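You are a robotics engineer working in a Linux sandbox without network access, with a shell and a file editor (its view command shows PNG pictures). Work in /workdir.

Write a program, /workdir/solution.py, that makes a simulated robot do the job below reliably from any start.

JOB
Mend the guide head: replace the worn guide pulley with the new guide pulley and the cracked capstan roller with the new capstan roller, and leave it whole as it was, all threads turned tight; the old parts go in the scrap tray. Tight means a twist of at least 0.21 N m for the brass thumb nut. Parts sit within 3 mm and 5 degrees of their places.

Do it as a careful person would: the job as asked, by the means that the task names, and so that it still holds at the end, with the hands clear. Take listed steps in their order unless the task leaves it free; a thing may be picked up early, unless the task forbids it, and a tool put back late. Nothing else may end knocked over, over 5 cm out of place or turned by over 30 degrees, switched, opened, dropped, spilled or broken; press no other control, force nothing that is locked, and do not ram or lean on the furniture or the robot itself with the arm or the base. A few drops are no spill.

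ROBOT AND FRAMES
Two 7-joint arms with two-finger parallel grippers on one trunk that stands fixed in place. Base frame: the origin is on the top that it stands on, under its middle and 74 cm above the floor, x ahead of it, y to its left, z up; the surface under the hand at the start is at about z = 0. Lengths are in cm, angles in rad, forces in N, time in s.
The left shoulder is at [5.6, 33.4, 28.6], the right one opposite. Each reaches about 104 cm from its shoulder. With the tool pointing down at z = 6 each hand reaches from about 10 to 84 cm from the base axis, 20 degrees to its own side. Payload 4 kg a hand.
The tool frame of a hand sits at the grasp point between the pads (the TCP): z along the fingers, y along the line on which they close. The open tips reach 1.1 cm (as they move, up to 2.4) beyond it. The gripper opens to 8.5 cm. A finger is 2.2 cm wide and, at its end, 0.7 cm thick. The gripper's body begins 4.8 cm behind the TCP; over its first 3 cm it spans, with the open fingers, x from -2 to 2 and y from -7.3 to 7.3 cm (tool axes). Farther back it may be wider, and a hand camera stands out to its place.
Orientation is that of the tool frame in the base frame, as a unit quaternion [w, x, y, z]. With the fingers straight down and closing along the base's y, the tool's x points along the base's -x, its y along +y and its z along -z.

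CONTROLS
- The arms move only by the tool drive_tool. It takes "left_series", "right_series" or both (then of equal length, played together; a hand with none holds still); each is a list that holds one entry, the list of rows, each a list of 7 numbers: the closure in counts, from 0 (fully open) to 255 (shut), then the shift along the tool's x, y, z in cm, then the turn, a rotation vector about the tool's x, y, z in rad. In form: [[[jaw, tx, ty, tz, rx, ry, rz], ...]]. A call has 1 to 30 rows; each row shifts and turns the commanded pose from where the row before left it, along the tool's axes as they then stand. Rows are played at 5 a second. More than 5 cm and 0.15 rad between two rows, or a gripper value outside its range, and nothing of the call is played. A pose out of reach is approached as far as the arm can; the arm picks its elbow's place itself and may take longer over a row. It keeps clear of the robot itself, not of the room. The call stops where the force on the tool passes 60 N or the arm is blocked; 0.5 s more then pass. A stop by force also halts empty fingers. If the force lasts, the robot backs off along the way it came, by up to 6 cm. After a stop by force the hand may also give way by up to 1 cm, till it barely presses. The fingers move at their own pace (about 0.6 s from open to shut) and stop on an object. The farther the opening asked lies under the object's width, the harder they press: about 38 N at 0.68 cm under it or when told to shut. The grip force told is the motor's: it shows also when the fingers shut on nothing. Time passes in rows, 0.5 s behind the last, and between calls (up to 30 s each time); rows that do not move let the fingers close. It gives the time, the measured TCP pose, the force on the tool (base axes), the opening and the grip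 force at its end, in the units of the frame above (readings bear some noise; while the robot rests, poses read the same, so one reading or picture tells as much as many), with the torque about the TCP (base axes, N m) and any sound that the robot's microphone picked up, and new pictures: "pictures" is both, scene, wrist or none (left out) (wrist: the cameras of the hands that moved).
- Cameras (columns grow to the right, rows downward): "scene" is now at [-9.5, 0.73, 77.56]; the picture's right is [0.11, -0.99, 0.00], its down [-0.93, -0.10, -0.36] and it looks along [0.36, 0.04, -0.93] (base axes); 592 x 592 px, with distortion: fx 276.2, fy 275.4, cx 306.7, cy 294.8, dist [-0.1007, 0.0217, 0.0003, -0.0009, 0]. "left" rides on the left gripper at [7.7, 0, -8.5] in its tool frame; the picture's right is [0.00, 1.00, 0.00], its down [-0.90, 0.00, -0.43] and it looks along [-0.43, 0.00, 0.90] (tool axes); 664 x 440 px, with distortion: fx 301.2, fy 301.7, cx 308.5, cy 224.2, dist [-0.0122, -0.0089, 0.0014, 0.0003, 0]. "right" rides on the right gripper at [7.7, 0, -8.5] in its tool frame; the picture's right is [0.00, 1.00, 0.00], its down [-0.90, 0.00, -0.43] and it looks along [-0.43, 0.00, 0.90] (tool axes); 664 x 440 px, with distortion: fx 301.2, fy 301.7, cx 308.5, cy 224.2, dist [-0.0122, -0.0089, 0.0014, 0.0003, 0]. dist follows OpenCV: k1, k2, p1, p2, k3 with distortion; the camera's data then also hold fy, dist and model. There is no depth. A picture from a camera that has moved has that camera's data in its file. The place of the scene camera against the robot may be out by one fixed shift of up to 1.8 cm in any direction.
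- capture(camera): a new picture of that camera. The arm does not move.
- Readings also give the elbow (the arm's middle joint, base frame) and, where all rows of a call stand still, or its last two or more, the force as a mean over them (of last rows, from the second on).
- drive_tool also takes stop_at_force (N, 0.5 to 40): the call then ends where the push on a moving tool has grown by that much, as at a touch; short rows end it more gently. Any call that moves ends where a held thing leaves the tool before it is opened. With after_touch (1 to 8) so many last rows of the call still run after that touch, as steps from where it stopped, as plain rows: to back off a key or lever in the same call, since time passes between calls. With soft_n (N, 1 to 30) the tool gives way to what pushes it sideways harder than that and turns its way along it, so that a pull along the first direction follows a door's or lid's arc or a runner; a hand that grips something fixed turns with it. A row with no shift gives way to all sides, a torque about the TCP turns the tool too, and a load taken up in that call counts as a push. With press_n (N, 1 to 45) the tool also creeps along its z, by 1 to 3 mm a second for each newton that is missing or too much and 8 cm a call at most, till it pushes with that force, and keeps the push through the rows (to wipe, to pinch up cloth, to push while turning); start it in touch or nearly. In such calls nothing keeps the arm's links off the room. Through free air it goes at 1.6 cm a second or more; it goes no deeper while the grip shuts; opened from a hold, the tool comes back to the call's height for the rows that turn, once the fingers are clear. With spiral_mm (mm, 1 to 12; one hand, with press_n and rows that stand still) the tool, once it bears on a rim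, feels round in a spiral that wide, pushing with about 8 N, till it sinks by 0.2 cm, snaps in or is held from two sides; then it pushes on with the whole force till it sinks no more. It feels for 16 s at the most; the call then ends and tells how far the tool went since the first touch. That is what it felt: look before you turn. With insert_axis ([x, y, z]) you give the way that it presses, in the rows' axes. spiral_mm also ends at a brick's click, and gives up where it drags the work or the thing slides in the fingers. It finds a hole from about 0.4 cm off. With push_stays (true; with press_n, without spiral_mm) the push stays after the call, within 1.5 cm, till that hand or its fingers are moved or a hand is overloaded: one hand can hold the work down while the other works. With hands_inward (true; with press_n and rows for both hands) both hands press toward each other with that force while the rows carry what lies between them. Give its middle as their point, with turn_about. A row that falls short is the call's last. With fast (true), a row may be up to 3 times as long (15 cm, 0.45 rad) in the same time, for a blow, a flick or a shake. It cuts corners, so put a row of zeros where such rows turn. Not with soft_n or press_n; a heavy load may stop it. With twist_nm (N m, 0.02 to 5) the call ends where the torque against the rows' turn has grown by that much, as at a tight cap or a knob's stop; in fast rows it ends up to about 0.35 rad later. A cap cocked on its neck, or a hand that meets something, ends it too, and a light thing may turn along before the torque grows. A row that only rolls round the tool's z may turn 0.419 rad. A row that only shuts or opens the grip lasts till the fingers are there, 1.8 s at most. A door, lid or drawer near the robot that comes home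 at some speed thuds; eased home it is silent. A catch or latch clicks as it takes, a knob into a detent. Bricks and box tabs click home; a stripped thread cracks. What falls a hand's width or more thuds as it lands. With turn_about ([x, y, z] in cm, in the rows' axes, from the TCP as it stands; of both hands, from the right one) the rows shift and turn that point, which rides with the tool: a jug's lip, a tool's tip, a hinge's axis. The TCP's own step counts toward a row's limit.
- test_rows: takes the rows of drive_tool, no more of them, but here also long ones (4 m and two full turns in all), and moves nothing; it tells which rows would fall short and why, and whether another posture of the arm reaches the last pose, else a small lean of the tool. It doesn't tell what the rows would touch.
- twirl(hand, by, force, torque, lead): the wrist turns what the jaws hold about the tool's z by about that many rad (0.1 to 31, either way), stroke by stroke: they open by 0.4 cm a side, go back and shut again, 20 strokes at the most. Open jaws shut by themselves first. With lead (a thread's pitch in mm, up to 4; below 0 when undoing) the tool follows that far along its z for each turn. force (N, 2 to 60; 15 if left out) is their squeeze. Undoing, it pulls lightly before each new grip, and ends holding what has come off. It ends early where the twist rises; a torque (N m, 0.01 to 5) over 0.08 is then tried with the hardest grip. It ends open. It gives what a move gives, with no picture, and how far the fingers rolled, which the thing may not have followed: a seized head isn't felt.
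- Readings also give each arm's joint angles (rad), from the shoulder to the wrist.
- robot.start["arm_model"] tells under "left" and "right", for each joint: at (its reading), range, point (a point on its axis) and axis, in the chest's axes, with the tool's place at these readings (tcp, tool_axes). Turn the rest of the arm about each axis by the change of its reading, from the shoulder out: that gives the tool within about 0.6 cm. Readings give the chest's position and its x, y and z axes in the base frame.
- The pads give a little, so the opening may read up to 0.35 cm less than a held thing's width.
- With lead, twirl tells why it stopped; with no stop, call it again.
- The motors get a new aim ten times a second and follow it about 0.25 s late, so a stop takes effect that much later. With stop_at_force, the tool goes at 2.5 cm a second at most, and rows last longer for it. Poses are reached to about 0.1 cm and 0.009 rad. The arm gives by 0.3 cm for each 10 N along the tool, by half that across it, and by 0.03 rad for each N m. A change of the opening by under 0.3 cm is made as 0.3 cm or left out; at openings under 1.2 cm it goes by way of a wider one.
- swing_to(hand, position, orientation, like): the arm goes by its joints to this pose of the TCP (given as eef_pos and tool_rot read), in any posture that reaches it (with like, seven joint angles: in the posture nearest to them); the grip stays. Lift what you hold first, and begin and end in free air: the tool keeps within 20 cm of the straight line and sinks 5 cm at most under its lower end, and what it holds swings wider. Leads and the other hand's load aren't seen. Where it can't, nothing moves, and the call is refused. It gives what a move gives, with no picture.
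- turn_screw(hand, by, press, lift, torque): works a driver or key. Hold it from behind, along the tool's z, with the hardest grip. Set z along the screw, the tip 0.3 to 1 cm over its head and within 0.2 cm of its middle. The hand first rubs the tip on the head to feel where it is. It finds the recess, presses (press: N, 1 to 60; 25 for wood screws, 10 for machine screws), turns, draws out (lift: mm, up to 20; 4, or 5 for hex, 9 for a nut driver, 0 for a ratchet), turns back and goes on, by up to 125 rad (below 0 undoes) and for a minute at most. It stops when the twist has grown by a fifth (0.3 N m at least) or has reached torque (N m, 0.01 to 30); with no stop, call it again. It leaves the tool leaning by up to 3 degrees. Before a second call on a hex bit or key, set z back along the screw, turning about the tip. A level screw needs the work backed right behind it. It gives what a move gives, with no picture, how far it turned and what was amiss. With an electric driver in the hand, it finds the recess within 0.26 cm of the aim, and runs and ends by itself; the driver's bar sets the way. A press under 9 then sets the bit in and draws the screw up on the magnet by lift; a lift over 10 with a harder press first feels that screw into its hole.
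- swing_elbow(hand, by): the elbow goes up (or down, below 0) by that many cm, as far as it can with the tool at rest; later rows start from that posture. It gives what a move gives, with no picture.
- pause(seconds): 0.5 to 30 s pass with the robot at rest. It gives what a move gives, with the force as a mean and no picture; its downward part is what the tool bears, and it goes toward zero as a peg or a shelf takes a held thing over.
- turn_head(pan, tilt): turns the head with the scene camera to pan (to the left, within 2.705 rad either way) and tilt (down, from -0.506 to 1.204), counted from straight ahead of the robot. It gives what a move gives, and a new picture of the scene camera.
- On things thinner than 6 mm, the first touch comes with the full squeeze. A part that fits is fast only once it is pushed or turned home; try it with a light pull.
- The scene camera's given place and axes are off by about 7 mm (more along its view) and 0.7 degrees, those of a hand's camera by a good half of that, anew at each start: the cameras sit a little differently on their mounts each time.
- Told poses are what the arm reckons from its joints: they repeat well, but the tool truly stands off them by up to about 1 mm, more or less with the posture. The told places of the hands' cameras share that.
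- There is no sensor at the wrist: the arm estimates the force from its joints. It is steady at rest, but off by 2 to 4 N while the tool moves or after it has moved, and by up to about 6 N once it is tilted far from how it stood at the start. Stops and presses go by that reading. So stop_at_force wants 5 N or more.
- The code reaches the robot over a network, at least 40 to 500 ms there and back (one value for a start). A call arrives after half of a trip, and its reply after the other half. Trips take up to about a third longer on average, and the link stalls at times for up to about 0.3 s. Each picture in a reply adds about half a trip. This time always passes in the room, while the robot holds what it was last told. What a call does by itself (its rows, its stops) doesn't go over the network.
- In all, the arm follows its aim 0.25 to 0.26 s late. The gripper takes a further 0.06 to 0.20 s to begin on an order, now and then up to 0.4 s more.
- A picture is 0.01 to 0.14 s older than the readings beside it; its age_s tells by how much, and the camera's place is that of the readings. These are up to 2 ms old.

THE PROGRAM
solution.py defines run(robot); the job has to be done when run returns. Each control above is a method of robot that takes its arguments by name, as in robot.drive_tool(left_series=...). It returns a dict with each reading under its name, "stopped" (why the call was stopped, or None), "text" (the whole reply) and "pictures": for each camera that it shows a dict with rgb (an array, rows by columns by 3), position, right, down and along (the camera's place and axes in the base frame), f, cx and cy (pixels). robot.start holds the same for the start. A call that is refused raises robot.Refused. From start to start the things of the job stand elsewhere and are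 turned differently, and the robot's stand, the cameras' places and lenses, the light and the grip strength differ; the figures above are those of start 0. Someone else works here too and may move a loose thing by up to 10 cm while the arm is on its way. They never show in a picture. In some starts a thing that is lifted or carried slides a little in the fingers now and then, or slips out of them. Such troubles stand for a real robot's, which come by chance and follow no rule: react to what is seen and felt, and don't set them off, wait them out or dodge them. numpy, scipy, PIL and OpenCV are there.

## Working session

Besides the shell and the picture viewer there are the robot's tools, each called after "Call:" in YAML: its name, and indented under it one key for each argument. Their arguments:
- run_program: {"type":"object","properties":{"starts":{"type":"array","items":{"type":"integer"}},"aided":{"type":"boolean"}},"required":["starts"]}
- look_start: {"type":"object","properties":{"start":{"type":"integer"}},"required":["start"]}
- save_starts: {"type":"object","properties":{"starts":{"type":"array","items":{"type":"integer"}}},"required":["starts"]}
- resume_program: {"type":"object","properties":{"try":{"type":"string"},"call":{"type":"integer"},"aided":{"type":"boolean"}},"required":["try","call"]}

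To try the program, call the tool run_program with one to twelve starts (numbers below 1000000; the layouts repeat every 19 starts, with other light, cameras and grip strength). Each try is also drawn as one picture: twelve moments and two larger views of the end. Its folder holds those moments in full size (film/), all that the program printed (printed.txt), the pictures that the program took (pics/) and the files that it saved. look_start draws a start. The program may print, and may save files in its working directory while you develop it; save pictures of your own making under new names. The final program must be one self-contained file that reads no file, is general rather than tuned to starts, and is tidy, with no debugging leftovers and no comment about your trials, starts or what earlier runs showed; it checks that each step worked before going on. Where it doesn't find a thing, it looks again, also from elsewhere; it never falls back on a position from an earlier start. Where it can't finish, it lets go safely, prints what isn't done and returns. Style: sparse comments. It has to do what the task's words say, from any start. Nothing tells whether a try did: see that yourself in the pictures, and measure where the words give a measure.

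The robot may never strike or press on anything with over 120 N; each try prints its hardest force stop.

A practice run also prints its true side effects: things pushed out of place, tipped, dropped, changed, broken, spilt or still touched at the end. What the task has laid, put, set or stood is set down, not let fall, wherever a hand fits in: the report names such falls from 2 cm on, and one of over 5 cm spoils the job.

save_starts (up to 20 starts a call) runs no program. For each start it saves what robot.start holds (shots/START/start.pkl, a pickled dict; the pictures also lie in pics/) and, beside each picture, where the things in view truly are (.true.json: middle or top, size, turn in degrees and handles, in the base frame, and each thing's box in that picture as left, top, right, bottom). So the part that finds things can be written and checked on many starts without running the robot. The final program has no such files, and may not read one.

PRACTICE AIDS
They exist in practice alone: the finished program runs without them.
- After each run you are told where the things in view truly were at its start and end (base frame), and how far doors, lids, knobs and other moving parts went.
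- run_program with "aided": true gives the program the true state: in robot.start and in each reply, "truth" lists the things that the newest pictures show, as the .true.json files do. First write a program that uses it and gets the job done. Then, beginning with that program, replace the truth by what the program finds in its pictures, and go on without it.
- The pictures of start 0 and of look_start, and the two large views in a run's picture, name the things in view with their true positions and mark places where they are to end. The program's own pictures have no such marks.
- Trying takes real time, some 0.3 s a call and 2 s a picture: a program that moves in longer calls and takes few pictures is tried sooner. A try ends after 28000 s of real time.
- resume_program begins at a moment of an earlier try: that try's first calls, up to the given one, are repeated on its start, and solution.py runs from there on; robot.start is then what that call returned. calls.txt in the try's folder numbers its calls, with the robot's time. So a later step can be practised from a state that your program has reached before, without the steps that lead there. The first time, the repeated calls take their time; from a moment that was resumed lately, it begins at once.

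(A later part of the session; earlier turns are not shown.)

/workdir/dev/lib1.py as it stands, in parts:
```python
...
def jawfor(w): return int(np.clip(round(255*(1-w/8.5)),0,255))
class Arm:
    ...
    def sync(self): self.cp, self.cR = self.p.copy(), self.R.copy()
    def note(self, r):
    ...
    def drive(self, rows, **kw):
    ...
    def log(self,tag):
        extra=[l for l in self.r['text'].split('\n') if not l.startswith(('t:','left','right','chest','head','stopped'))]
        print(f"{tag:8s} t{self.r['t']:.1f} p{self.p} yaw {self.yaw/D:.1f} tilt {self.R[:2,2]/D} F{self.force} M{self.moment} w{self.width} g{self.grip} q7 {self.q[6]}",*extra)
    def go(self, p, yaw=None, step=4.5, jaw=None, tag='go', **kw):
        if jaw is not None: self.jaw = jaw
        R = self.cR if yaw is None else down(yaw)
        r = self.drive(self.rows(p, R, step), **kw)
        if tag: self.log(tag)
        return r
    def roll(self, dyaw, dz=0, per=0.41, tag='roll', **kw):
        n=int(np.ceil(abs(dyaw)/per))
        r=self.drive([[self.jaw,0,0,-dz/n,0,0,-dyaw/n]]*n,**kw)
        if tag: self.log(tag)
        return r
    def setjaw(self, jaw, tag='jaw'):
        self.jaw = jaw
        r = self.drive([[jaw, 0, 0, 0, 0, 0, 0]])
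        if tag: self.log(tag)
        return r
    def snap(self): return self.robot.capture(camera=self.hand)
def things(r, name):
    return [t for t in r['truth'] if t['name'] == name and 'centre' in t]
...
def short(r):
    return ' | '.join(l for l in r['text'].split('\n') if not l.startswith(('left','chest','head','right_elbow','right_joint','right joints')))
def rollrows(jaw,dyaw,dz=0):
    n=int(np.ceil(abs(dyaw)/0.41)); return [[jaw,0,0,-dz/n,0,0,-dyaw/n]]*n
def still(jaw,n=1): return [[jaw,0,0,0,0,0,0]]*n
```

```bash
cd /workdir; R=$(ls -d runs/* | tail -1); grep -v "STOPPED stopped in" $R/printed.txt | head -16 | cut -c1-150; tail -1 $R/calls.txt
```

```text
[0, 0]   t247.3 p[30.57 -0.85  5.36] yaw -90.0 tilt [0.08 0.24] F[-0.3  0.   1.1] M[0.01 0.14 0.25] w4.68 g38.0 q7 0.846
   TRUE [('worn g', [30.6, -0.9, 4.1], -90.0, 0, [2.9, 5.2]), ('guide ', [30.6, 4.9, 2.7], -90.0, 0, [0.0, 5.3])]
[0.1, 0] t251.2 p[30.61 -0.86  5.48] yaw -90.0 tilt [-0.08  0.24] F[-3.9 -0.3  2.1] M[-0.23  0.    0.16] w4.68 g37.6 q7 0.843
   TRUE [('worn g', [30.6, -0.9, 4.1], -90.0, 0, [3.0, 5.3]), ('guide ', [30.6, 4.9, 2.7], -90.0, 0, [0.0, 5.3])]
[0, 0.1] t255.1 p[30.58 -0.85  5.39] yaw -90.1 tilt [0.08 0.08] F[ 0.8 -2.5  2.3] M[-0.27 -0.02  0.16] w4.68 g37.1 q7 0.831
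   TRUE [('worn g', [30.6, -0.8, 4.1], -90.0, 0, [3.0, 5.2]), ('guide ', [30.6, 4.9, 2.7], -90.0, 0, [0.0, 5.3])]
[0.17, 0] t259.1 p[30.63 -0.87  5.39] yaw -90.0 tilt [-0.08  0.24] F[-3.4 -0.2  1.2] M[-0.14 -0.06  0.33] w4.68 g37.3 q7 0.831
   TRUE [('worn g', [30.6, -0.9, 4.1], -90.0, 0, [2.9, 5.2]), ('guide ', [30.6, 4.9, 2.7], -90.0, 0, [0.0, 5.3])]
[0, -0.17] t263.0 p[30.59 -0.93  5.45] yaw -90.0 tilt [0.08 0.41] F[-0.3  3.8  2. ] M[-0.11 -0.17  0.29] w4.68 g37.9 q7 0.826
   TRUE [('worn g', [30.6, -0.9, 4.1], -90.0, 0, [3.0, 5.2]), ('guide ', [30.6, 4.9, 2.7], -90.0, 0, [0.0, 5.3])]
[-0.25, 0] t266.1 p[30.34 -0.83  6.71] yaw -90.0 tilt [0.   0.16] F[-0.2 -0.9  2.2] M[ 0.11 -0.21  0.24] w4.68 g37.5 q7 0.834
   TRUE [('worn g', [30.4, -0.8, 5.4], -90.0, 0, [4.3, 6.5]), ('guide ', [30.6, 4.9, 2.7], -90.0, 0, [0.0, 5.3])]
[0, 0.35] t269.4 p[30.57 -0.54  6.72] yaw -90.0 tilt [0.   0.16] F[ 0.4 -0.1  1.9] M[-0.08 -0.01  0.2 ] w4.68 g37.8 q7 0.829
   TRUE [('worn g', [30.6, -0.5, 5.4], -90.0, 0, [4.3, 6.5]), ('guide ', [30.6, 4.9, 2.7], -90.0, 0, [0.0, 5.3])]
spiral   t276.7 p[30.61 -0.9   3.64] yaw -90.2 tilt [-0.32 -0.16] F[-0.1  0.4  1.8] M[-0.13 -0.11  0.11] w4.68 g37.6 q7 0.84 the right tool went since
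t: 276.7 | right_eef_pos: [30.61, -0.9, 3.64] | right_tool_rot: [-0.001, 0.708, 0.706, -0.003] | right_force: [-0.1, 0.4, 1.8] | right_mean force: [-0
161 285.0 s capture
```

```bash
cd /workdir; cat > solution.py <<'E'
import sys,time; sys.path.insert(0,'/workdir/dev')
from lib1 import *
def nut(r): print('      nut',[(t['centre'],t['yaw'],t['tilt'],t['foot_top_z']) for t in things(r,'brass thumb nut') if t['centre'][1]<5],[(t['centre'],t['yaw'],t['tilt']) for t in things(r,'guide head plate')])
def run(robot):
    S=jawfor(2.5)
    A = Arm(robot,'right',S); Y=30*D
    c=np.array([30.56,-5.0])
    A.snap()
    for off in ([0,0],[.1,0],[0,.17],[-.25,0],[0,-.35]):
        p=c+off
        A.go([p[0],p[1],8.7],Y,tag=None)
        r=A.go([p[0],p[1],7.5],Y,step=0.12,stop_at_force=6,tag=str(off)); nut(r)
        r=A.drive(still(S,4),press_n=6); A.log('press'); nut(r)
        r=A.roll(-180*D,press_n=6); nut(r)
        r=A.roll(-90*D,press_n=6); nut(r)
        r=A.go(A.cp+[0,0,0.3],step=0.1,tag='pull'); nut(r)
        r=A.go(A.cp+[0,0,-0.3],step=0.1,tag=None)
        r=A.roll(270*D,0.1); nut(r)
        r=A.go(A.cp+[0,0,0.5],step=0.1,tag='pull'); nut(r)
E
```

```text
(no output)
```

Call:
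resume_program:
  try: "005_start0"
  call: 65
  aided: true

```text
start 0: the program ran to its end; ended at 216 s after 46 calls; force stops 0; side effects: gh nut is still touched; picture: runs/010_start0/film.png
truly, at the start (base frame, cm): guide pulley middle [30.5, 10.8, 2.3], turned -90.0 degrees; capstan roller middle [30.3, -11.5, 1.1], turned -94.0 degrees; guide pulley middle [44.6, -7.6, 1.1], turned 57.0 degrees; bridge bar middle [30.5, 5.0, 4.1], turned -90.0 degrees; brass thumb nut middle [30.5, 15.0, 5.3], turned -90.0 degrees; brass thumb nut middle [30.5, -5.0, 5.3], turned -90.0 degrees; worn guide pulley middle [30.5, -0.8, 2.3], turned -90.0 degrees; cracked capstan roller middle [30.5, 5.0, 2.3], turned -90.0 degrees; scrap tray top [31.0, 29.0, 0.4], turned -90.0 degrees; scrap tray middle [31.0, 29.0, 1.8], turned -90.0 degrees; clamp knob middle [34.0, 51.5, 1.0], turned 0.0 degrees; unpolished connector middle [24.0, 47.1, 3.6], turned -90.0 degrees; guide head plate middle [30.5, 5.0, 2.7], turned -90.0 degrees; leaflet middle [61.6, 2.1, 13.3], turned -96.0 degrees; unpolished connector middle [24.0, 56.7, 3.6], turned -90.0 degrees; brass collar middle [34.0, 60.5, 0.6], turned 0.0 degrees
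truly, at the end (base frame, cm): guide pulley middle [30.4, 10.9, 2.3], turned -90.0 degrees; capstan roller middle [30.3, -11.5, 1.1], turned -94.0 degrees; guide pulley middle [44.6, -7.6, 1.1], turned 57.0 degrees; bridge bar middle [30.4, 5.1, 4.1], turned -90.0 degrees; brass thumb nut middle [30.4, 15.1, 5.3], turned -90.0 degrees; brass thumb nut middle [30.5, -5.3, 6.5], turned 75.0 degrees; worn guide pulley middle [30.3, -0.6, 2.3], turned -90.0 degrees; cracked capstan roller middle [30.4, 5.2, 2.3], turned -90.0 degrees; scrap tray top [31.0, 29.0, 0.4], turned -90.0 degrees; guide head plate middle [30.4, 5.1, 2.7], turned -90.0 degrees; scrap tray middle [31.0, 29.0, 1.8], turned -90.0 degrees; leaflet middle [61.6, 2.1, 13.3], turned -96.0 degrees; clamp knob middle [34.0, 51.5, 1.0], turned 0.0 degrees; unpolished connector middle [24.0, 47.1, 3.6], turned -90.0 degrees; unpolished connector middle [24.0, 56.7, 3.6], turned -90.0 degrees; brass collar middle [34.0, 60.5, 0.6], turned 0.0 degrees
[30.4, 5.1, 2.7], -90.0, 0)]
roll     t186.6 p[30.47 -5.01  8.1 ] yaw 120.0 tilt [ 0.26 -0.02] F[ 2.4 -1.1  4.8] M[ 0.13 -0.05  0.2 ] w2.69 g18.3 q7 -2.157
      nut [([30.4, -4.9, 5.9], 165.0, 0, [5.1, 6.6])] [([30.4, 5.1, 2.7], -90.0, 0)]
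pull     t188.0 p[30.4  -5.03  8.08] yaw 119.9 tilt [ 0.26 -0.02] F[ 2.8  0.8 -1.6] M[ 0.09 -0.23  0.18] w2.69 g18.5 q7 -2.159
      nut [([30.3, -4.9, 5.9], 165.0, 0, [5.1, 6.6])] [([30.4, 5.1, 2.7], -90.0, 0)]
roll     t193.9 p[30.21 -4.98  8.18] yaw 30.0 tilt [-0.14  0.08] F[-1.3  1.   5.2] M[-0.17 -0.04  0.29] w2.69 g18.2 q7 1.665
      nut [([30.3, -4.9, 5.9], 75.0, 0, [5.2, 6.7])] [([30.4, 5.1, 2.7], -90.0, 0)]
pull     t195.4 p[30.34 -4.97  8.53] yaw 29.8 tilt [0. 0.] F[-0.8  1.6  1.1] M[-0.27 -0.24  0.25] w2.69 g18.6 q7 1.67
      nut [([30.5, -4.9, 6.3], 75.0, 0, [5.6, 7.1])] [([30.4, 5.1, 2.7], -90.0, 0)]
  STOPPED stopped in row 5 (right hand): the force on the tool changed by as much as was asked; the commanded pose now lies on the row's line, as far along as the tool got
[0, -0.35] t197.8 p[30.35 -5.34  8.26] yaw 29.9 tilt [-0.14  0.08] F[-0.7  0.2  2.5] M[-0.1   0.01  0.14] w2.69 g18.6 q7 1.67
      nut [([30.5, -5.3, 6.1], 75.0, 0, [5.3, 6.8])] [([30.4, 5.1, 2.7], -90.0, 0)]
press    t199.1 p[30.36 -5.34  8.26] yaw 29.9 tilt [-0.14  0.08] F[-0.9 -0.1  5.1] M[-0.13  0.02  0.14] w2.69 g18.8 q7 1.67
      nut [([30.5, -5.3, 6.1], 75.0, 0, [5.3, 6.8])] [([30.4, 5.1, 2.7], -90.0, 0)]
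roll     t204.4 p[30.33 -5.33  8.24] yaw -150.1 tilt [-0.39  0.13] F[-1.7  0.8  4.9] M[-0.27 -0.09  0.21] w2.69 g18.3 q7 -0.925
      nut [([30.2, -5.4, 6.1], -105.0, 1, [5.3, 6.8])] [([30.4, 5.1, 2.7], -90.0, 0)]
roll     t207.3 p[30.38 -5.34  8.24] yaw 120.1 tilt [-0.31 -0.08] F[-1.2 -0.1  7.1] M[0.03 0.03 0.16] w2.69 g18.2 q7 -2.08
      nut [([30.3, -5.2, 6.1], 165.0, 0, [5.3, 6.8])] [([30.4, 5.1, 2.7], -90.0, 0)]
pull     t208.7 p[30.38 -5.34  8.31] yaw 120.1 tilt [-0.31 -0.08] F[0.4 0.1 1.2] M[-0.06 -0.07  0.21] w2.69 g18.6 q7 -2.08
      nut [([30.3, -5.2, 6.1], 165.0, 0, [5.4, 6.9])] [([30.4, 5.1, 2.7], -90.0, 0)]
roll     t214.5 p[30.4  -5.31  8.24] yaw 30.2 tilt [-0.25  0.05] F[-0.3  0.9  0.7] M[-0.28 -0.02  0.29] w2.69 g18.2 q7 1.599
      nut [([30.5, -5.2, 6.1], 75.0, 1, [5.3, 6.8])] [([30.4, 5.1, 2.7], -90.0, 0)]
pull     t216.0 p[30.37 -5.34  8.71] yaw 30.0 tilt [-0.25  0.05] F[-0.3  0.9  1.2] M[-0.31 -0.17  0.21] w2.69 g18.1 q7 1.6
      nut [([30.5, -5.3, 6.5], 75.0, 1, [5.8, 7.3])] [([30.4, 5.1, 2.7], -90.0, 0)]
```

```bash
cd /workdir; R=$(ls -d runs/* | tail -1); grep -v "STOPPED stopped in" $R/printed.txt | sed 's/ q7 [-0-9.]*//; s/ tilt \[[^]]*\]//; s/ M\[[^]]*\]//' | paste - - | cut -c1-210 | head -32; tail -1 $R/calls.txt
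```

```text
[0, 0]   t115.1 p[30.54 -5.06  8.36] yaw 29.9 F[0.7 1.6 1.6] w2.69 g18.7	      nut [([30.6, -5.0, 6.1], 75.0, 11, [5.0, 7.2])] [([30.5, 4.9, 2.7], -90.0, 0)]
press    t116.4 p[30.54 -5.05  8.36] yaw 29.9 F[0.1 0.9 6.1] w2.69 g18.6	      nut [([30.6, -5.0, 6.1], 75.0, 11, [5.0, 7.2])] [([30.5, 4.9, 2.7], -90.0, 0)]
roll     t121.7 p[30.59 -5.    8.26] yaw -150.0 F[-1.8  0.4  4.5] w2.69 g18.7	      nut [([30.5, -5.0, 6.0], -105.0, 12, [4.9, 7.1])] [([30.5, 4.9, 2.7], -90.0, 0)]
roll     t124.6 p[30.64 -5.16  8.24] yaw 119.7 F[ 1.9 -1.7  6.6] w2.69 g17.8	      nut [([30.6, -5.1, 6.0], 165.0, 11, [4.9, 7.1])] [([30.5, 4.9, 2.7], -90.0, 0)]
pull     t126.0 p[30.58 -4.99  8.36] yaw 120.3 F[1.  0.2 2.6] w2.69 g18.5	      nut [([30.5, -4.9, 6.1], 165.0, 11, [5.0, 7.2])] [([30.5, 4.9, 2.7], -90.0, 0)]
roll     t131.3 p[30.55 -5.17  8.19] yaw 30.2 F[-1.5 -1.8  3.6] w2.69 g19.0	      nut [([30.7, -5.1, 5.9], 75.0, 0, [5.2, 6.7])] [([30.6, 4.9, 2.7], -89.0, 0)]
pull     t132.9 p[30.6  -4.99  8.7 ] yaw 29.8 F[ 0.6 -0.8  1.9] w2.69 g18.4	      nut [([30.7, -4.9, 6.5], 75.0, 0, [5.7, 7.2])] [([30.6, 4.9, 2.7], -89.0, 0)]
[0.1, 0] t135.3 p[30.61 -4.9   8.28] yaw 30.3 F[-0.7  0.7  2.7] w2.69 g19.0	      nut [([30.7, -4.8, 6.1], 75.0, 0, [5.3, 6.8])] [([30.6, 4.9, 2.7], -89.0, 0)]
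press    t136.6 p[30.61 -4.89  8.28] yaw 30.3 F[-1.   0.4  5.3] w2.69 g18.3	      nut [([30.7, -4.8, 6.1], 75.0, 0, [5.3, 6.8])] [([30.6, 4.9, 2.7], -89.0, 0)]
roll     t141.9 p[30.92 -4.86  8.12] yaw -149.9 F[ 3.9 -0.3  6.2] w2.69 g18.3	      nut [([30.7, -5.0, 5.9], -105.0, 0, [5.2, 6.7])] [([30.6, 5.0, 2.7], -89.0, 0)]
roll     t144.8 p[30.69 -5.22  8.09] yaw 120.0 F[ 1.9 -3.3  6.2] w2.69 g18.6	      nut [([30.6, -5.0, 5.9], 165.0, 0, [5.1, 6.6])] [([30.5, 5.0, 2.7], -90.0, 0)]
pull     t146.2 p[30.67 -5.21  8.09] yaw 119.9 F[ 2.  -2.9  1.7] w2.69 g18.3	      nut [([30.6, -5.0, 5.9], 165.0, 0, [5.1, 6.6])] [([30.5, 5.0, 2.7], -90.0, 0)]
roll     t152.0 p[30.42 -5.07  8.13] yaw 30.6 F[-4.4 -3.3  5.9] w2.69 g18.3	      nut [([30.6, -4.9, 6.0], 76.0, 0, [5.2, 6.7])] [([30.5, 5.0, 2.7], -90.0, 0)]
pull     t153.6 p[30.57 -4.84  8.57] yaw 30.4 F[0.8 0.9 1. ] w2.69 g18.8	      nut [([30.8, -4.7, 6.4], 75.0, 1, [5.6, 7.2])] [([30.5, 5.0, 2.7], -90.0, 0)]
[0, 0.17] t156.2 p[30.42 -4.49  8.24] yaw 30.4 F[1.  0.1 2.2] w2.69 g18.2	      nut [([30.6, -4.4, 6.1], 75.0, 0, [5.3, 6.8])] [([30.5, 5.0, 2.7], -90.0, 0)]
press    t157.6 p[30.42 -4.49  8.24] yaw 30.4 F[ 0.9 -0.2  4.9] w2.69 g18.1	      nut [([30.6, -4.3, 6.1], 75.0, 0, [5.3, 6.8])] [([30.5, 5.0, 2.7], -90.0, 0)]
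roll     t162.9 p[30.52 -4.45  8.21] yaw -150.0 F[0.4 0.5 5.4] w2.69 g18.3	      nut [([30.3, -4.6, 6.1], -105.0, 0, [5.3, 6.8])] [([30.5, 5.0, 2.7], -90.0, 0)]
roll     t165.8 p[30.48 -4.51  8.19] yaw 120.3 F[0.  2.4 4.5] w2.69 g18.4	      nut [([30.4, -4.3, 6.0], 166.0, 0, [5.3, 6.8])] [([30.5, 5.0, 2.7], -90.0, 0)]
pull     t167.2 p[30.46 -4.53  8.28] yaw 120.3 F[0.2 1.3 2.2] w2.69 g18.7	      nut [([30.3, -4.3, 6.1], 166.0, 0, [5.4, 6.9])] [([30.5, 5.0, 2.7], -90.0, 0)]
roll     t173.2 p[30.44 -4.51  8.2 ] yaw 30.5 F[-0.1  1.   2.7] w2.69 g18.4	      nut [([30.6, -4.4, 6.1], 76.0, 1, [5.3, 6.8])] [([30.5, 5.0, 2.7], -90.0, 0)]
pull     t174.8 p[30.51 -4.54  8.7 ] yaw 30.4 F[ 0.8 -0.3  0.2] w2.69 g18.6	      nut [([30.7, -4.4, 6.6], 76.0, 1, [5.8, 7.4])] [([30.5, 5.0, 2.7], -90.0, 0)]
[-0.25, 0] t177.1 p[30.24 -4.96  8.28] yaw 30.4 F[ 0.  -0.4  0.9] w2.69 g18.7	      nut [([30.4, -4.8, 5.9], 75.0, 0, [5.2, 6.7])] [([30.4, 5.2, 2.7], -90.0, 0)]
press    t178.4 p[30.25 -4.94  8.28] yaw 30.0 F[-2.1 -0.1  5. ] w2.69 g18.2	      nut [([30.4, -4.8, 5.9], 75.0, 0, [5.2, 6.7])] [([30.4, 5.2, 2.7], -90.0, 0)]
roll     t183.7 p[30.54 -4.78  8.15] yaw -149.7 F[2.9 2.8 6.4] w2.69 g18.4	      nut [([30.4, -4.9, 5.9], -104.0, 0, [5.1, 6.6])] [([30.4, 5.1, 2.7], -90.0, 0)]
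roll     t186.6 p[30.47 -5.01  8.1 ] yaw 120.0 F[ 2.4 -1.1  4.8] w2.69 g18.3	      nut [([30.4, -4.9, 5.9], 165.0, 0, [5.1, 6.6])] [([30.4, 5.1, 2.7], -90.0, 0)]
pull     t188.0 p[30.4  -5.03  8.08] yaw 119.9 F[ 2.8  0.8 -1.6] w2.69 g18.5	      nut [([30.3, -4.9, 5.9], 165.0, 0, [5.1, 6.6])] [([30.4, 5.1, 2.7], -90.0, 0)]
roll     t193.9 p[30.21 -4.98  8.18] yaw 30.0 F[-1.3  1.   5.2] w2.69 g18.2	      nut [([30.3, -4.9, 5.9], 75.0, 0, [5.2, 6.7])] [([30.4, 5.1, 2.7], -90.0, 0)]
pull     t195.4 p[30.34 -4.97  8.53] yaw 29.8 F[-0.8  1.6  1.1] w2.69 g18.6	      nut [([30.5, -4.9, 6.3], 75.0, 0, [5.6, 7.1])] [([30.4, 5.1, 2.7], -90.0, 0)]
[0, -0.35] t197.8 p[30.35 -5.34  8.26] yaw 29.9 F[-0.7  0.2  2.5] w2.69 g18.6	      nut [([30.5, -5.3, 6.1], 75.0, 0, [5.3, 6.8])] [([30.4, 5.1, 2.7], -90.0, 0)]
press    t199.1 p[30.36 -5.34  8.26] yaw 29.9 F[-0.9 -0.1  5.1] w2.69 g18.8	      nut [([30.5, -5.3, 6.1], 75.0, 0, [5.3, 6.8])] [([30.4, 5.1, 2.7], -90.0, 0)]
roll     t204.4 p[30.33 -5.33  8.24] yaw -150.1 F[-1.7  0.8  4.9] w2.69 g18.3	      nut [([30.2, -5.4, 6.1], -105.0, 1, [5.3, 6.8])] [([30.4, 5.1, 2.7], -90.0, 0)]
roll     t207.3 p[30.38 -5.34  8.24] yaw 120.1 F[-1.2 -0.1  7.1] w2.69 g18.2	      nut [([30.3, -5.2, 6.1], 165.0, 0, [5.3, 6.8])] [([30.4, 5.1, 2.7], -90.0, 0)]
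111 216.0 s drive_tool
```

```bash
cd /workdir; cat > solution.py <<'E'
import sys,time; sys.path.insert(0,'/workdir/dev')
from lib1 import *
def nut(r): print('      nut',[(t['centre'],t['yaw'],t['tilt'],t['foot_top_z']) for t in things(r,'brass thumb nut') if t['centre'][1]<5],[(t['centre'],t['yaw'],t['tilt']) for t in things(r,'guide head plate')])
def run(robot):
    S,O=255,jawfor(3.7)
    A = Arm(robot,'right',S); Y=30*D
    A.setjaw(255); r=A.snap()
    n=min(things(r,'brass thumb nut'),key=lambda t:t['centre'][1])['centre']
    p=A.p[:2]+np.array([30.52,-5.0])-n[:2]
    A.go([p[0],p[1],8.6],Y,tag=None)
    r=A.go([p[0],p[1],7.5],Y,step=0.12,stop_at_force=6); nut(r)
    r=A.roll(-180*D,press_n=5); nut(r)
    A.setjaw(O); A.go([30.5,-5.0,7.75],Y-np.pi); A.sync(); A.go([30.5,-5.0,7.75],Y-np.pi);A.roll(180*D)
    for k in range(10):
        r=A.drive(still(S)+rollrows(S,-180*D,-0.07)+still(S)+still(O)+rollrows(O,180*D)); A.log('stroke'); nut(r)
    A.setjaw(S)
    r=A.roll(-120*D,-0.02); nut(r)
    for k in range(12):
        r=A.drive(rollrows(S,-8*D)+still(S,2)); A.log('step'); nut(r)
E
```

```text
(no output)
```

Call:
resume_program:
  try: "005_start0"
  call: 65
  aided: true

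```text
start 0: the program ran to its end; ended at 206 s after 33 calls; force stops 0; side effects: gh bridge is still touched; gh nut is still touched; picture: runs/011_start0/film.png
truly, at the start (base frame, cm): guide pulley middle [30.5, 10.8, 2.3], turned -90.0 degrees; capstan roller middle [30.3, -11.5, 1.1], turned -94.0 degrees; guide pulley middle [44.6, -7.6, 1.1], turned 57.0 degrees; bridge bar middle [30.5, 5.0, 4.1], turned -90.0 degrees; brass thumb nut middle [30.5, 15.0, 5.3], turned -90.0 degrees; brass thumb nut middle [30.5, -5.0, 5.3], turned -90.0 degrees; worn guide pulley middle [30.5, -0.8, 2.3], turned -90.0 degrees; cracked capstan roller middle [30.5, 5.0, 2.3], turned -90.0 degrees; scrap tray top [31.0, 29.0, 0.4], turned -90.0 degrees; scrap tray middle [31.0, 29.0, 1.8], turned -90.0 degrees; clamp knob middle [34.0, 51.5, 1.0], turned 0.0 degrees; unpolished connector middle [24.0, 47.1, 3.6], turned -90.0 degrees; guide head plate middle [30.5, 5.0, 2.7], turned -90.0 degrees; leaflet middle [61.6, 2.1, 13.3], turned -96.0 degrees; unpolished connector middle [24.0, 56.7, 3.6], turned -90.0 degrees; brass collar middle [34.0, 60.5, 0.6], turned 0.0 degrees
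truly, at the end (base frame, cm): guide pulley middle [30.4, 10.8, 2.3], turned -90.0 degrees; capstan roller middle [30.3, -11.5, 1.1], turned -94.0 degrees; guide pulley middle [44.6, -7.6, 1.1], turned 57.0 degrees; bridge bar middle [30.4, 5.0, 4.1], turned -90.0 degrees; brass thumb nut middle [30.4, 15.0, 5.3], turned -90.0 degrees; brass thumb nut middle [30.5, -5.0, 5.3], turned 56.0 degrees; worn guide pulley middle [30.5, -0.8, 2.3], turned -90.0 degrees; cracked capstan roller middle [30.4, 5.0, 2.3], turned -90.0 degrees; scrap tray top [31.0, 29.0, 0.4], turned -90.0 degrees; guide head plate middle [30.4, 5.0, 2.7], turned -90.0 degrees; scrap tray middle [31.0, 29.0, 1.8], turned -90.0 degrees; leaflet middle [61.6, 2.1, 13.3], turned -96.0 degrees; clamp knob middle [34.0, 51.5, 1.0], turned 0.0 degrees; unpolished connector middle [24.0, 47.1, 3.6], turned -90.0 degrees; unpolished connector middle [24.0, 56.7, 3.6], turned -90.0 degrees; brass collar middle [34.0, 60.5, 0.6], turned 0.0 degrees
 p[30.43 -5.03  6.98] yaw -98.4 tilt [-0.06  0.25] F[-4.3  0.   4.6] M[-0.33 -0.08  0.25] w2.69 g37.4 q7 0.908
      nut [([30.5, -5.0, 5.4], 127.0, 0, [4.6, 6.1])] [([30.4, 5.0, 2.7], -90.0, 0)]
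step     t194.2 p[30.43 -5.03  6.98] yaw -106.3 tilt [0.02 0.16] F[-4.2  0.1  5. ] M[-0.22 -0.15  0.25] w2.69 g37.6 q7 0.799
      nut [([30.5, -5.0, 5.4], 119.0, 0, [4.6, 6.1])] [([30.4, 5.0, 2.7], -90.0, 0)]
step     t195.4 p[30.42 -5.02  6.98] yaw -114.4 tilt [0.03 0.16] F[-4.  -0.1  3.6] M[-0.05 -0.27  0.07] w2.69 g37.8 q7 0.689
      nut [([30.5, -5.0, 5.4], 111.0, 0, [4.6, 6.1])] [([30.4, 5.0, 2.7], -90.0, 0)]
step     t196.5 p[30.42 -5.02  6.99] yaw -122.3 tilt [0.15 0.21] F[-3.4 -0.8  4.2] M[-0.22  0.06  0.19] w2.69 g37.9 q7 0.581
      nut [([30.5, -5.0, 5.4], 103.0, 0, [4.6, 6.1])] [([30.4, 5.0, 2.7], -90.0, 0)]
step     t197.7 p[30.42 -5.01  6.99] yaw -130.3 tilt [0.16 0.2 ] F[-2.3 -1.1  4.2] M[-0.22  0.22  0.23] w2.69 g38.4 q7 0.471
      nut [([30.5, -5.0, 5.4], 95.0, 0, [4.6, 6.1])] [([30.4, 5.0, 2.7], -90.0, 0)]
step     t198.8 p[30.42 -5.01  6.99] yaw -138.3 tilt [0.21 0.08] F[-2.4  0.2  4. ] M[-0.35  0.03  0.11] w2.69 g37.7 q7 0.386
      nut [([30.5, -5.0, 5.4], 87.0, 0, [4.6, 6.1])] [([30.4, 5.0, 2.7], -90.0, 0)]
step     t200.0 p[30.42 -5.01  6.99] yaw -146.3 tilt [0.22 0.07] F[-3.8 -0.4  4.6] M[-0.36 -0.02  0.15] w2.69 g37.5 q7 0.278
      nut [([30.5, -5.0, 5.3], 79.0, 0, [4.6, 6.1])] [([30.4, 5.0, 2.7], -90.0, 0)]
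step     t201.2 p[30.42 -5.    6.99] yaw -154.3 tilt [0.2  0.16] F[-4.2 -0.5  3.4] M[-0.2   0.    0.13] w2.69 g38.4 q7 0.168
      nut [([30.5, -5.0, 5.3], 71.0, 0, [4.6, 6.1])] [([30.4, 5.0, 2.7], -90.0, 0)]
step     t202.3 p[30.44 -4.99  6.99] yaw -161.9 tilt [0.21 0.15] F[-3.4  0.2  3.4] M[-0.11 -0.21  0.35] w2.69 g37.5 q7 0.063
      nut [([30.5, -5.0, 5.3], 65.0, 0, [4.6, 6.1])] [([30.4, 5.0, 2.7], -90.0, 0)]
step     t203.5 p[30.48 -4.98  6.99] yaw -169.7 tilt [0.22 0.13] F[-1.5 -0.6  4.8] M[-0.32 -0.03  0.37] w2.72 g37.9 q7 -0.047
      nut [([30.5, -5.0, 5.3], 59.0, 0, [4.6, 6.1])] [([30.4, 5.0, 2.7], -90.0, 0)]
step     t204.7 p[30.58 -4.98  6.96] yaw -177.5 tilt [0.34 0.24] F[ 0.6 -0.3  3.7] M[-0.22 -0.29  0.55] w2.77 g37.5 q7 -0.136
      nut [([30.5, -5.0, 5.3], 57.0, 0, [4.6, 6.1])] [([30.4, 5.0, 2.7], -90.0, 0)]
step     t205.8 p[30.42 -4.99  6.98] yaw 174.4 tilt [0.13 0.22] F[-1.5  0.3  2.9] M[-0.29  0.02  0.42] w2.77 g38.2 q7 -0.251
      nut [([30.5, -5.0, 5.3], 56.0, 0, [4.6, 6.1])] [([30.4, 5.0, 2.7], -90.0, 0)]
```

```bash
cd /workdir; R=$(ls -d runs/* | tail -1); grep -v "STOPPED stopped in" $R/printed.txt | sed 's/ q7 [-0-9.]*//; s/ tilt \[[^]]*\]//' | tr '\n' '~' | sed 's/~      nut//g' | tr '~' '\n' | cut -c1-210 | head -22; tail -15 $R/calls.txt | head -3
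```

```text
jaw      t113.5 p[30.48 -4.97  8.87] yaw 29.9 F[0.6 1.2 1.2] M[-0.28 -0.09  0.17] w2.69 g36.7
go       t115.9 p[30.6  -5.    8.26] yaw 30.0 F[0.9 0.4 2.3] M[-0.12  0.09  0.26] w2.69 g36.9 [([30.5, -5.0, 5.9], 75.0, 0, [5.2, 6.7])] [([30.5, 5.0, 2.7], -90.0, 0)]
roll     t121.2 p[30.43 -5.08  8.17] yaw -149.9 F[-0.8 -2.7  4. ] M[-0.08  0.36  0.12] w2.69 g36.9 [([30.5, -5.0, 5.9], -105.0, 0, [5.1, 6.7])] [([30.5, 5.0, 2.7], -90.0, 0)]
jaw      t122.5 p[30.44 -5.08  8.17] yaw -150.0 F[1.6 0.3 3.1] M[-0.11  0.21  0.1 ] w3.72 g0.1
go       t123.3 p[30.68 -4.95  7.77] yaw -150.0 F[-0.5  0.5  1.1] M[-0.18 -0.17  0.01] w3.72 g0.0
go       t124.0 p[30.45 -4.98  7.67] yaw -150.0 F[1.  0.5 3.1] M[-0.15  0.11  0.15] w3.72 g0.1
roll     t127.0 p[30.48 -4.95  7.7 ] yaw 30.0 F[1.2 1.  2.3] M[-0.33  0.02  0.21] w3.72 g0.0
stroke   t133.2 p[30.6  -4.99  7.66] yaw 30.1 F[0.2 0.8 0.8] M[-0.43 -0.08  0.18] w3.72 g0.2 [([30.5, -5.0, 5.8], 75.0, 0, [5.1, 6.6])] [([30.5, 5.0, 2.7], -90.0, 0)]
stroke   t139.3 p[30.53 -4.97  7.53] yaw 30.1 F[0.3 1.7 2.5] M[-0.47 -0.16  0.09] w3.72 g0.0 [([30.5, -5.0, 5.8], -106.0, 0, [5.0, 6.5])] [([30.5, 5.0, 2.7], -90.0, 0)]
stroke   t145.7 p[30.5  -4.99  7.51] yaw 29.9 F[-0.7  1.1  2.3] M[-0.25 -0.26  0.03] w3.67 g0.1 [([30.5, -5.0, 5.7], 74.0, 0, [5.0, 6.5])] [([30.5, 5.0, 2.7], -90.0, 0)]
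stroke   t151.8 p[30.53 -4.91  7.41] yaw 30.0 F[0.5 2.  2. ] M[-0.22  0.13  0.16] w3.67 g0.1 [([30.5, -5.0, 5.7], -106.0, 0, [4.9, 6.4])] [([30.5, 5.0, 2.7], -90.0, 0)]
stroke   t158.0 p[30.56 -4.92  7.36] yaw 30.0 F[0.1 0.1 1.3] M[0.02 0.01 0.18] w3.67 g0.0 [([30.5, -5.0, 5.6], 73.0, 0, [4.9, 6.4])] [([30.5, 5.0, 2.7], -90.0, 0)]
stroke   t164.3 p[30.49 -4.99  7.23] yaw 30.0 F[0.  0.2 1.8] M[-0.02 -0.23  0.2 ] w3.67 g0.1 [([30.5, -5.0, 5.6], -106.0, 0, [4.8, 6.3])] [([30.5, 5.0, 2.7], -90.0, 0)]
stroke   t170.5 p[30.56 -5.    7.15] yaw 30.0 F[0.5 1.4 1.2] M[-0.3  -0.09  0.1 ] w3.67 g0.1 [([30.5, -5.0, 5.5], 74.0, 0, [4.8, 6.3])] [([30.4, 5.0, 2.7], -90.0, 0)]
stroke   t176.8 p[30.58 -5.    7.07] yaw 30.1 F[0.1 0.8 0.8] M[-0.05 -0.01  0.04] w3.67 g0.0 [([30.5, -5.0, 5.5], -106.0, 0, [4.7, 6.2])] [([30.4, 5.0, 2.7], -90.0, 0)]
stroke   t182.9 p[30.54 -4.95  6.95] yaw 29.8 F[0.8 0.3 0.8] M[-0.32  0.23  0.1 ] w3.67 g0.1 [([30.5, -5.0, 5.4], 74.0, 0, [4.7, 6.2])] [([30.4, 5.0, 2.7], -90.0, 0)]
stroke   t189.0 p[30.49 -5.    6.93] yaw 29.8 F[-0.1  0.5  1.9] M[-0.16 -0.18  0.19] w3.67 g0.1 [([30.5, -5.0, 5.4], -106.0, 0, [4.6, 6.1])] [([30.4, 5.0, 2.7], -90.0, 0)]
jaw      t190.0 p[30.5  -4.98  6.98] yaw 29.8 F[0.6 1.8 2.7] M[-0.11 -0.14  0.22] w2.69 g38.0
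roll     t191.9 p[30.43 -5.03  6.98] yaw -90.2 F[-3.2  0.8  4.6] M[-0.33  0.22  0.38] w2.69 g37.4 [([30.5, -5.0, 5.4], 135.0, 0, [4.6, 6.1])] [([30.4, 5.0, 2.7], -90.0, 0)]
step     t193.1 p[30.43 -5.03  6.98] yaw -98.4 F[-4.3  0.   4.6] M[-0.33 -0.08  0.25] w2.69 g37.4 [([30.5, -5.0, 5.4], 127.0, 0, [4.6, 6.1])] [([30.4, 5.0, 2.7], -90.0, 0)]
step     t194.2 p[30.43 -5.03  6.98] yaw -106.3 F[-4.2  0.1  5. ] M[-0.22 -0.15  0.25] w2.69 g37.6 [([30.5, -5.0, 5.4], 119.0, 0, [4.6, 6.1])] [([30.4, 5.0, 2.7], -90.0, 0)]
step     t195.4 p[30.42 -5.02  6.98] yaw -114.4 F[-4.  -0.1  3.6] M[-0.05 -0.27  0.07] w2.69 g37.8 [([30.5, -5.0, 5.4], 111.0, 0, [4.6, 6.1])] [([30.4, 5.0, 2.7], -90.0, 0)]
84 189.0 s drive_tool
85 190.0 s drive_tool
86 191.9 s drive_tool
```

```bash
cd /workdir; cat > solution.py <<'E'
import sys,time; sys.path.insert(0,'/workdir/dev')
from lib1 import *
def nut(r): return str([(t['centre'],t['yaw']) for t in things(r,'brass thumb nut') if t['centre'][1]<5]+[(t['centre'],t['yaw']) for t in things(r,'guide head plate')])
def run(robot):
    S,O=255,jawfor(3.7)
    A = Arm(robot,'right',O); Y=30*D
    A.snap()
    A.go(A.cp+[0,0,0.25],tag=None)
    def twist(ang,per,S=255,**kw):
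        A.setjaw(S,tag=None)
        n=int(np.ceil(abs(ang)/per))
        r=A.drive([[S,0,0,0,0,0,ang*D/n]]*n,**kw); m0=A.moment[2]; y=A.yaw/D; w=A.width; g=A.grip
        r=A.note(robot.pause(seconds=0.5)); m1=A.moment[2]
        r=A.setjaw(O,tag=None); m2=A.moment[2]; y2=A.yaw/D
        print(f'twist {ang} per {per} {kw} yaw {y:.1f}->{y2:.1f} w {w} g {g} Mz {m0} {m1} open {m2} d {m1-m2:.2f}',nut(r))
    twist(170,20); A.roll(150*D,tag=None)
    for k in range(7): twist(8,4)
    twist(30,4); twist(30,20); 
    A.roll(110*D,tag=None)
    twist(90,10)
    twist(-6,3);twist(-6,3);twist(-6,3);twist(-6,3);twist(-10,3)
    twist(60,5,twist_nm=0.3)
    twist(-40,10,S=jawfor(2.5))
    twist(60,10,S=jawfor(2.5))
    A.roll(90*D,tag=None)
    r=A.note(robot.twirl(hand='right',by=2,force=30,torque=0.4,lead=1.0)); print(short(r),nut(r))
    A.go([30.5,-5,12],0,jaw=0)
E
```

```text
(no output)
```

Call:
resume_program:
  try: "011_start0"
  call: 84
  aided: true

```text
start 0: the program ran to its end; ended at 299 s after 83 calls; force stops 0; side effects: none; picture: runs/012_start0/film.png
truly, at the start (base frame, cm): guide pulley middle [30.5, 10.8, 2.3], turned -90.0 degrees; capstan roller middle [30.3, -11.5, 1.1], turned -94.0 degrees; guide pulley middle [44.6, -7.6, 1.1], turned 57.0 degrees; bridge bar middle [30.5, 5.0, 4.1], turned -90.0 degrees; brass thumb nut middle [30.5, 15.0, 5.3], turned -90.0 degrees; brass thumb nut middle [30.5, -5.0, 5.3], turned -90.0 degrees; worn guide pulley middle [30.5, -0.8, 2.3], turned -90.0 degrees; cracked capstan roller middle [30.5, 5.0, 2.3], turned -90.0 degrees; scrap tray top [31.0, 29.0, 0.4], turned -90.0 degrees; scrap tray middle [31.0, 29.0, 1.8], turned -90.0 degrees; clamp knob middle [34.0, 51.5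, 1.0], turned 0.0 degrees; unpolished connector middle [24.0, 47.1, 3.6], turned -90.0 degrees; guide head plate middle [30.5, 5.0, 2.7], turned -90.0 degrees; leaflet middle [61.6, 2.1, 13.3], turned -96.0 degrees; unpolished connector middle [24.0, 56.7, 3.6], turned -90.0 degrees; brass collar middle [34.0, 60.5, 0.6], turned 0.0 degrees
truly, at the end (base frame, cm): guide pulley middle [30.4, 10.8, 2.3], turned -90.0 degrees; capstan roller middle [30.3, -11.5, 1.1], turned -94.0 degrees; guide pulley middle [44.6, -7.6, 1.1], turned 57.0 degrees; bridge bar middle [30.4, 5.0, 4.1], turned -90.0 degrees; brass thumb nut middle [30.4, 15.0, 5.3], turned -90.0 degrees; brass thumb nut middle [30.5, -5.0, 5.3], turned 58.0 degrees; worn guide pulley middle [30.5, -0.8, 2.3], turned -90.0 degrees; cracked capstan roller middle [30.5, 5.0, 2.3], turned -90.0 degrees; scrap tray top [31.0, 29.0, 0.4], turned -90.0 degrees; guide head plate middle [30.5, 5.0, 2.7], turned -90.0 degrees; scrap tray middle [31.0, 29.0, 1.8], turned -90.0 degrees; leaflet middle [61.6, 2.1, 13.3], turned -96.0 degrees; clamp knob middle [34.0, 51.5, 1.0], turned 0.0 degrees; unpolished connector middle [24.0, 47.1, 3.6], turned -90.0 degrees; unpolished connector middle [24.0, 56.7, 3.6], turned -90.0 degrees; brass collar middle [34.0, 60.5, 0.6], turned 0.0 degrees
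7.3 Mz 0.5 0.46 open 0.12 d 0.34 [([30.5, -5.0, 5.3], 57.0), ([30.4, 5.0, 2.7], -90.0)]
twist 8 per 4 {} yaw -37.7->-37.9 w 2.77 g 37.7 Mz 0.45 0.33 open 0.28 d 0.05 [([30.5, -5.0, 5.3], 57.0), ([30.4, 5.0, 2.7], -90.0)]
twist 8 per 4 {} yaw -45.9->-46.2 w 2.72 g 37.8 Mz 0.42 0.26 open 0.32 d -0.06 [([30.5, -5.0, 5.3], 57.0), ([30.4, 5.0, 2.7], -90.0)]
twist 30 per 4 {} yaw -76.1->-76.2 w 2.69 g 37.9 Mz 0.34 0.2 open 0.2 d 0.00 [([30.5, -5.0, 5.3], 56.0), ([30.4, 5.0, 2.7], -90.0)]
twist 30 per 20 {} yaw -106.3->-106.3 w 2.72 g 37.5 Mz 0.26 0.02 open 0.21 d -0.19 [([30.5, -5.0, 5.3], 56.0), ([30.5, 5.0, 2.7], -90.0)]
twist 90 per 10 {} yaw -85.1->-86.0 w 2.72 g 37.8 Mz 0.69 0.63 open 0.2 d 0.43 [([30.5, -5.0, 5.3], 55.0), ([30.5, 5.0, 2.7], -90.0)]
twist -6 per 3 {} yaw -80.3->-80.2 w 2.69 g 37.9 Mz -0.07 0.16 open 0.15 d 0.01 [([30.5, -5.0, 5.3], 56.0), ([30.5, 5.0, 2.7], -90.0)]
twist -6 per 3 {} yaw -75.0->-74.1 w 2.72 g 37.9 Mz -0.41 -0.14 open -0.01 d -0.13 [([30.5, -5.0, 5.3], 58.0), ([30.5, 5.0, 2.7], -90.0)]
twist -6 per 3 {} yaw -68.7->-68.2 w 2.72 g 37.4 Mz -0.2 -0.09 open 0.21 d -0.30 [([30.5, -5.0, 5.3], 63.0), ([30.5, 5.0, 2.7], -90.0)]
twist -6 per 3 {} yaw -62.5->-61.8 w 2.72 g 37.5 Mz -0.05 0.21 open 0.18 d 0.03 [([30.5, -5.0, 5.3], 69.0), ([30.5, 5.0, 2.7], -90.0)]
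twist -10 per 3 {} yaw -52.4->-52.0 w 2.72 g 38.5 Mz 0.25 0.18 open 0.26 d -0.08 [([30.5, -5.0, 5.4], 80.0), ([30.5, 5.0, 2.7], -90.0)]
  STOPPED stopped in row 5 (right hand): the torque grew by the amount asked; the commanded pose is now the measured one
twist 60 per 5 {'twist_nm': 0.3} yaw -70.3->-70.0 w 2.69 g 37.6 Mz -0.14 0.01 open 0.05 d -0.04 [([30.5, -5.0, 5.3], 65.0), ([30.5, 5.0, 2.7], -90.0)]
twist -40 per 10 {} yaw -29.7->-29.8 w 2.69 g 18.1 Mz 0.26 0.27 open 0.27 d 0.00 [([30.5, -5.0, 5.4], 105.0), ([30.5, 5.0, 2.7], -90.0)]
twist 60 per 10 {} yaw -90.0->-90.0 w 2.77 g 20.4 Mz 0.23 0.24 open 0.07 d 0.17 [([30.5, -5.0, 5.3], 64.0), ([30.5, 5.0, 2.7], -90.0)]
t: 298.4 | right_eef_pos: [30.49, -5.0, 7.01] | right_tool_rot: [0.001, 0.154, 0.988, 0.001] | right_force: [1.0, 1.0, 1.3] | right_mean force: [1.09, 1.06, 1.25] | right_moment: [-0.3, -0.06, 0.06] | right_width: 4.2 | right_grip_force: 0.1 | fingers rolled: 0.192 | strokes: 2 | stopped: the twist at the wrist rose to the torque asked for [([30.5, -5.0, 5.3], 58.0), ([30.5, 5.0, 2.7], -90.0)]
go       t299.4 p[30.43 -5.02 11.93] yaw -17.6 tilt [0.13 0.1 ] F[0.3 1.1 1.6] M[-0.16 -0.14  0.23] w8.51 g0.0 q7 0.834
```

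```bash
cd /workdir; R=$(ls -d runs/* | tail -1); head -8 $R/printed.txt | cut -c1-210
```

```text
twist 170 per 20 {} yaw -140.5->-141.0 w 2.69 g 37.6 Mz 0.2 0.17 open 0.07 d 0.10 [([30.5, -5.0, 5.4], 83.0), ([30.4, 5.0, 2.7], -90.0)]
twist 8 per 4 {} yaw 1.9->1.9 w 2.69 g 37.9 Mz -0.1 -0.12 open 0.16 d -0.28 [([30.5, -5.0, 5.4], 76.0), ([30.4, 5.0, 2.7], -90.0)]
twist 8 per 4 {} yaw -5.5->-6.2 w 2.69 g 37.5 Mz 0.41 0.35 open 0.3 d 0.05 [([30.5, -5.0, 5.3], 69.0), ([30.4, 5.0, 2.7], -90.0)]
twist 8 per 4 {} yaw -13.3->-14.1 w 2.69 g 37.6 Mz 0.5 0.3 open 0.11 d 0.19 [([30.5, -5.0, 5.3], 63.0), ([30.4, 5.0, 2.7], -90.0)]
twist 8 per 4 {} yaw -21.0->-22.0 w 2.72 g 37.3 Mz 0.64 0.49 open 0.11 d 0.38 [([30.5, -5.0, 5.3], 57.0), ([30.4, 5.0, 2.7], -90.0)]
twist 8 per 4 {} yaw -29.4->-30.1 w 2.77 g 37.3 Mz 0.5 0.46 open 0.12 d 0.34 [([30.5, -5.0, 5.3], 57.0), ([30.4, 5.0, 2.7], -90.0)]
twist 8 per 4 {} yaw -37.7->-37.9 w 2.77 g 37.7 Mz 0.45 0.33 open 0.28 d 0.05 [([30.5, -5.0, 5.3], 57.0), ([30.4, 5.0, 2.7], -90.0)]
twist 8 per 4 {} yaw -45.9->-46.2 w 2.72 g 37.8 Mz 0.42 0.26 open 0.32 d -0.06 [([30.5, -5.0, 5.3], 57.0), ([30.4, 5.0, 2.7], -90.0)]
```

```bash
cd /workdir; cat > solution.py <<'E'
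import sys,time; sys.path.insert(0,'/workdir/dev')
from lib1 import *
def st(r): return str([(t['centre'],t['yaw'],t['tilt']) for n in ('bridge bar','guide head plate') for t in things(r,n)])
def run(robot):
    A = Arm(robot,'right',255); Y=-89.8*D
    c=np.array([30.6,4.9]); A.snap()
    for off,dy in (([0,0],0),([.12,0],0),([0,.12],0),([-.18,0],0),([0,-.18],0),([0,0],0.8),([0,0],-1.3),([0,.28],0)):
        p=c+off
        A.go([p[0],p[1],8.2],Y+dy*D,tag=None)
        if np.linalg.norm(A.p[:2]-p)>0.1: A.sync(); A.go([p[0],p[1],8.2],Y+dy*D,tag=None)
        p0=A.p.copy()
        r=A.go([p[0],p[1],5.5],Y+dy*D,step=0.2,stop_at_force=6,tag=None); print(off,dy,p0,A.p,round(A.yaw/D,1),A.force,st(r))
        A.go([A.cp[0],A.cp[1],8.2],tag=None)
    for off,dy in (([0.3,0],0),([-.1,.25],0.5)):
        p=c+off
        A.go([p[0],p[1],8.0],Y+dy*D,tag=None)
        r=A.drive(still(255,10),press_n=8,spiral_mm=4); A.log('spiral'); print(st(r))
        A.go([A.cp[0],A.cp[1],8.2],tag=None)
    A.go([c[0],c[1],9],Y,tag=None)
    A.go([41,12,9],Y,tag=None); A.go([41,12,3.0],Y,tag=None)
    r=A.go([41,12,1.8],Y,step=0.15,stop_at_force=6,tag=None)
    A.setjaw(jawfor(4),tag=None)
    A.go([41,12,12],Y,tag=None); A.go([30.5,-5.1,12],Y,tag=None); r=A.snap()
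    t=things(r,'guide head plate')[0]; y=t['yaw']*D; s=np.array(t['centre'][:2])+10*np.array([np.cos(y),np.sin(y)])
    A.go([s[0],s[1],5.0],Y); A.setjaw(255)
    for k in range(6):
        r=A.go(A.cp+[0,0,0.15]); print(st(r))
    A.go(A.cp-[0,0,0.9],step=0.15); A.setjaw(100)
E
sed -n 112,116p runs/006_start0/calls.txt
```

```text
112 225.9 s drive_tool
113 227.1 s drive_tool
114 227.2 s capture
115 228.4 s drive_tool
116 228.4 s capture
```

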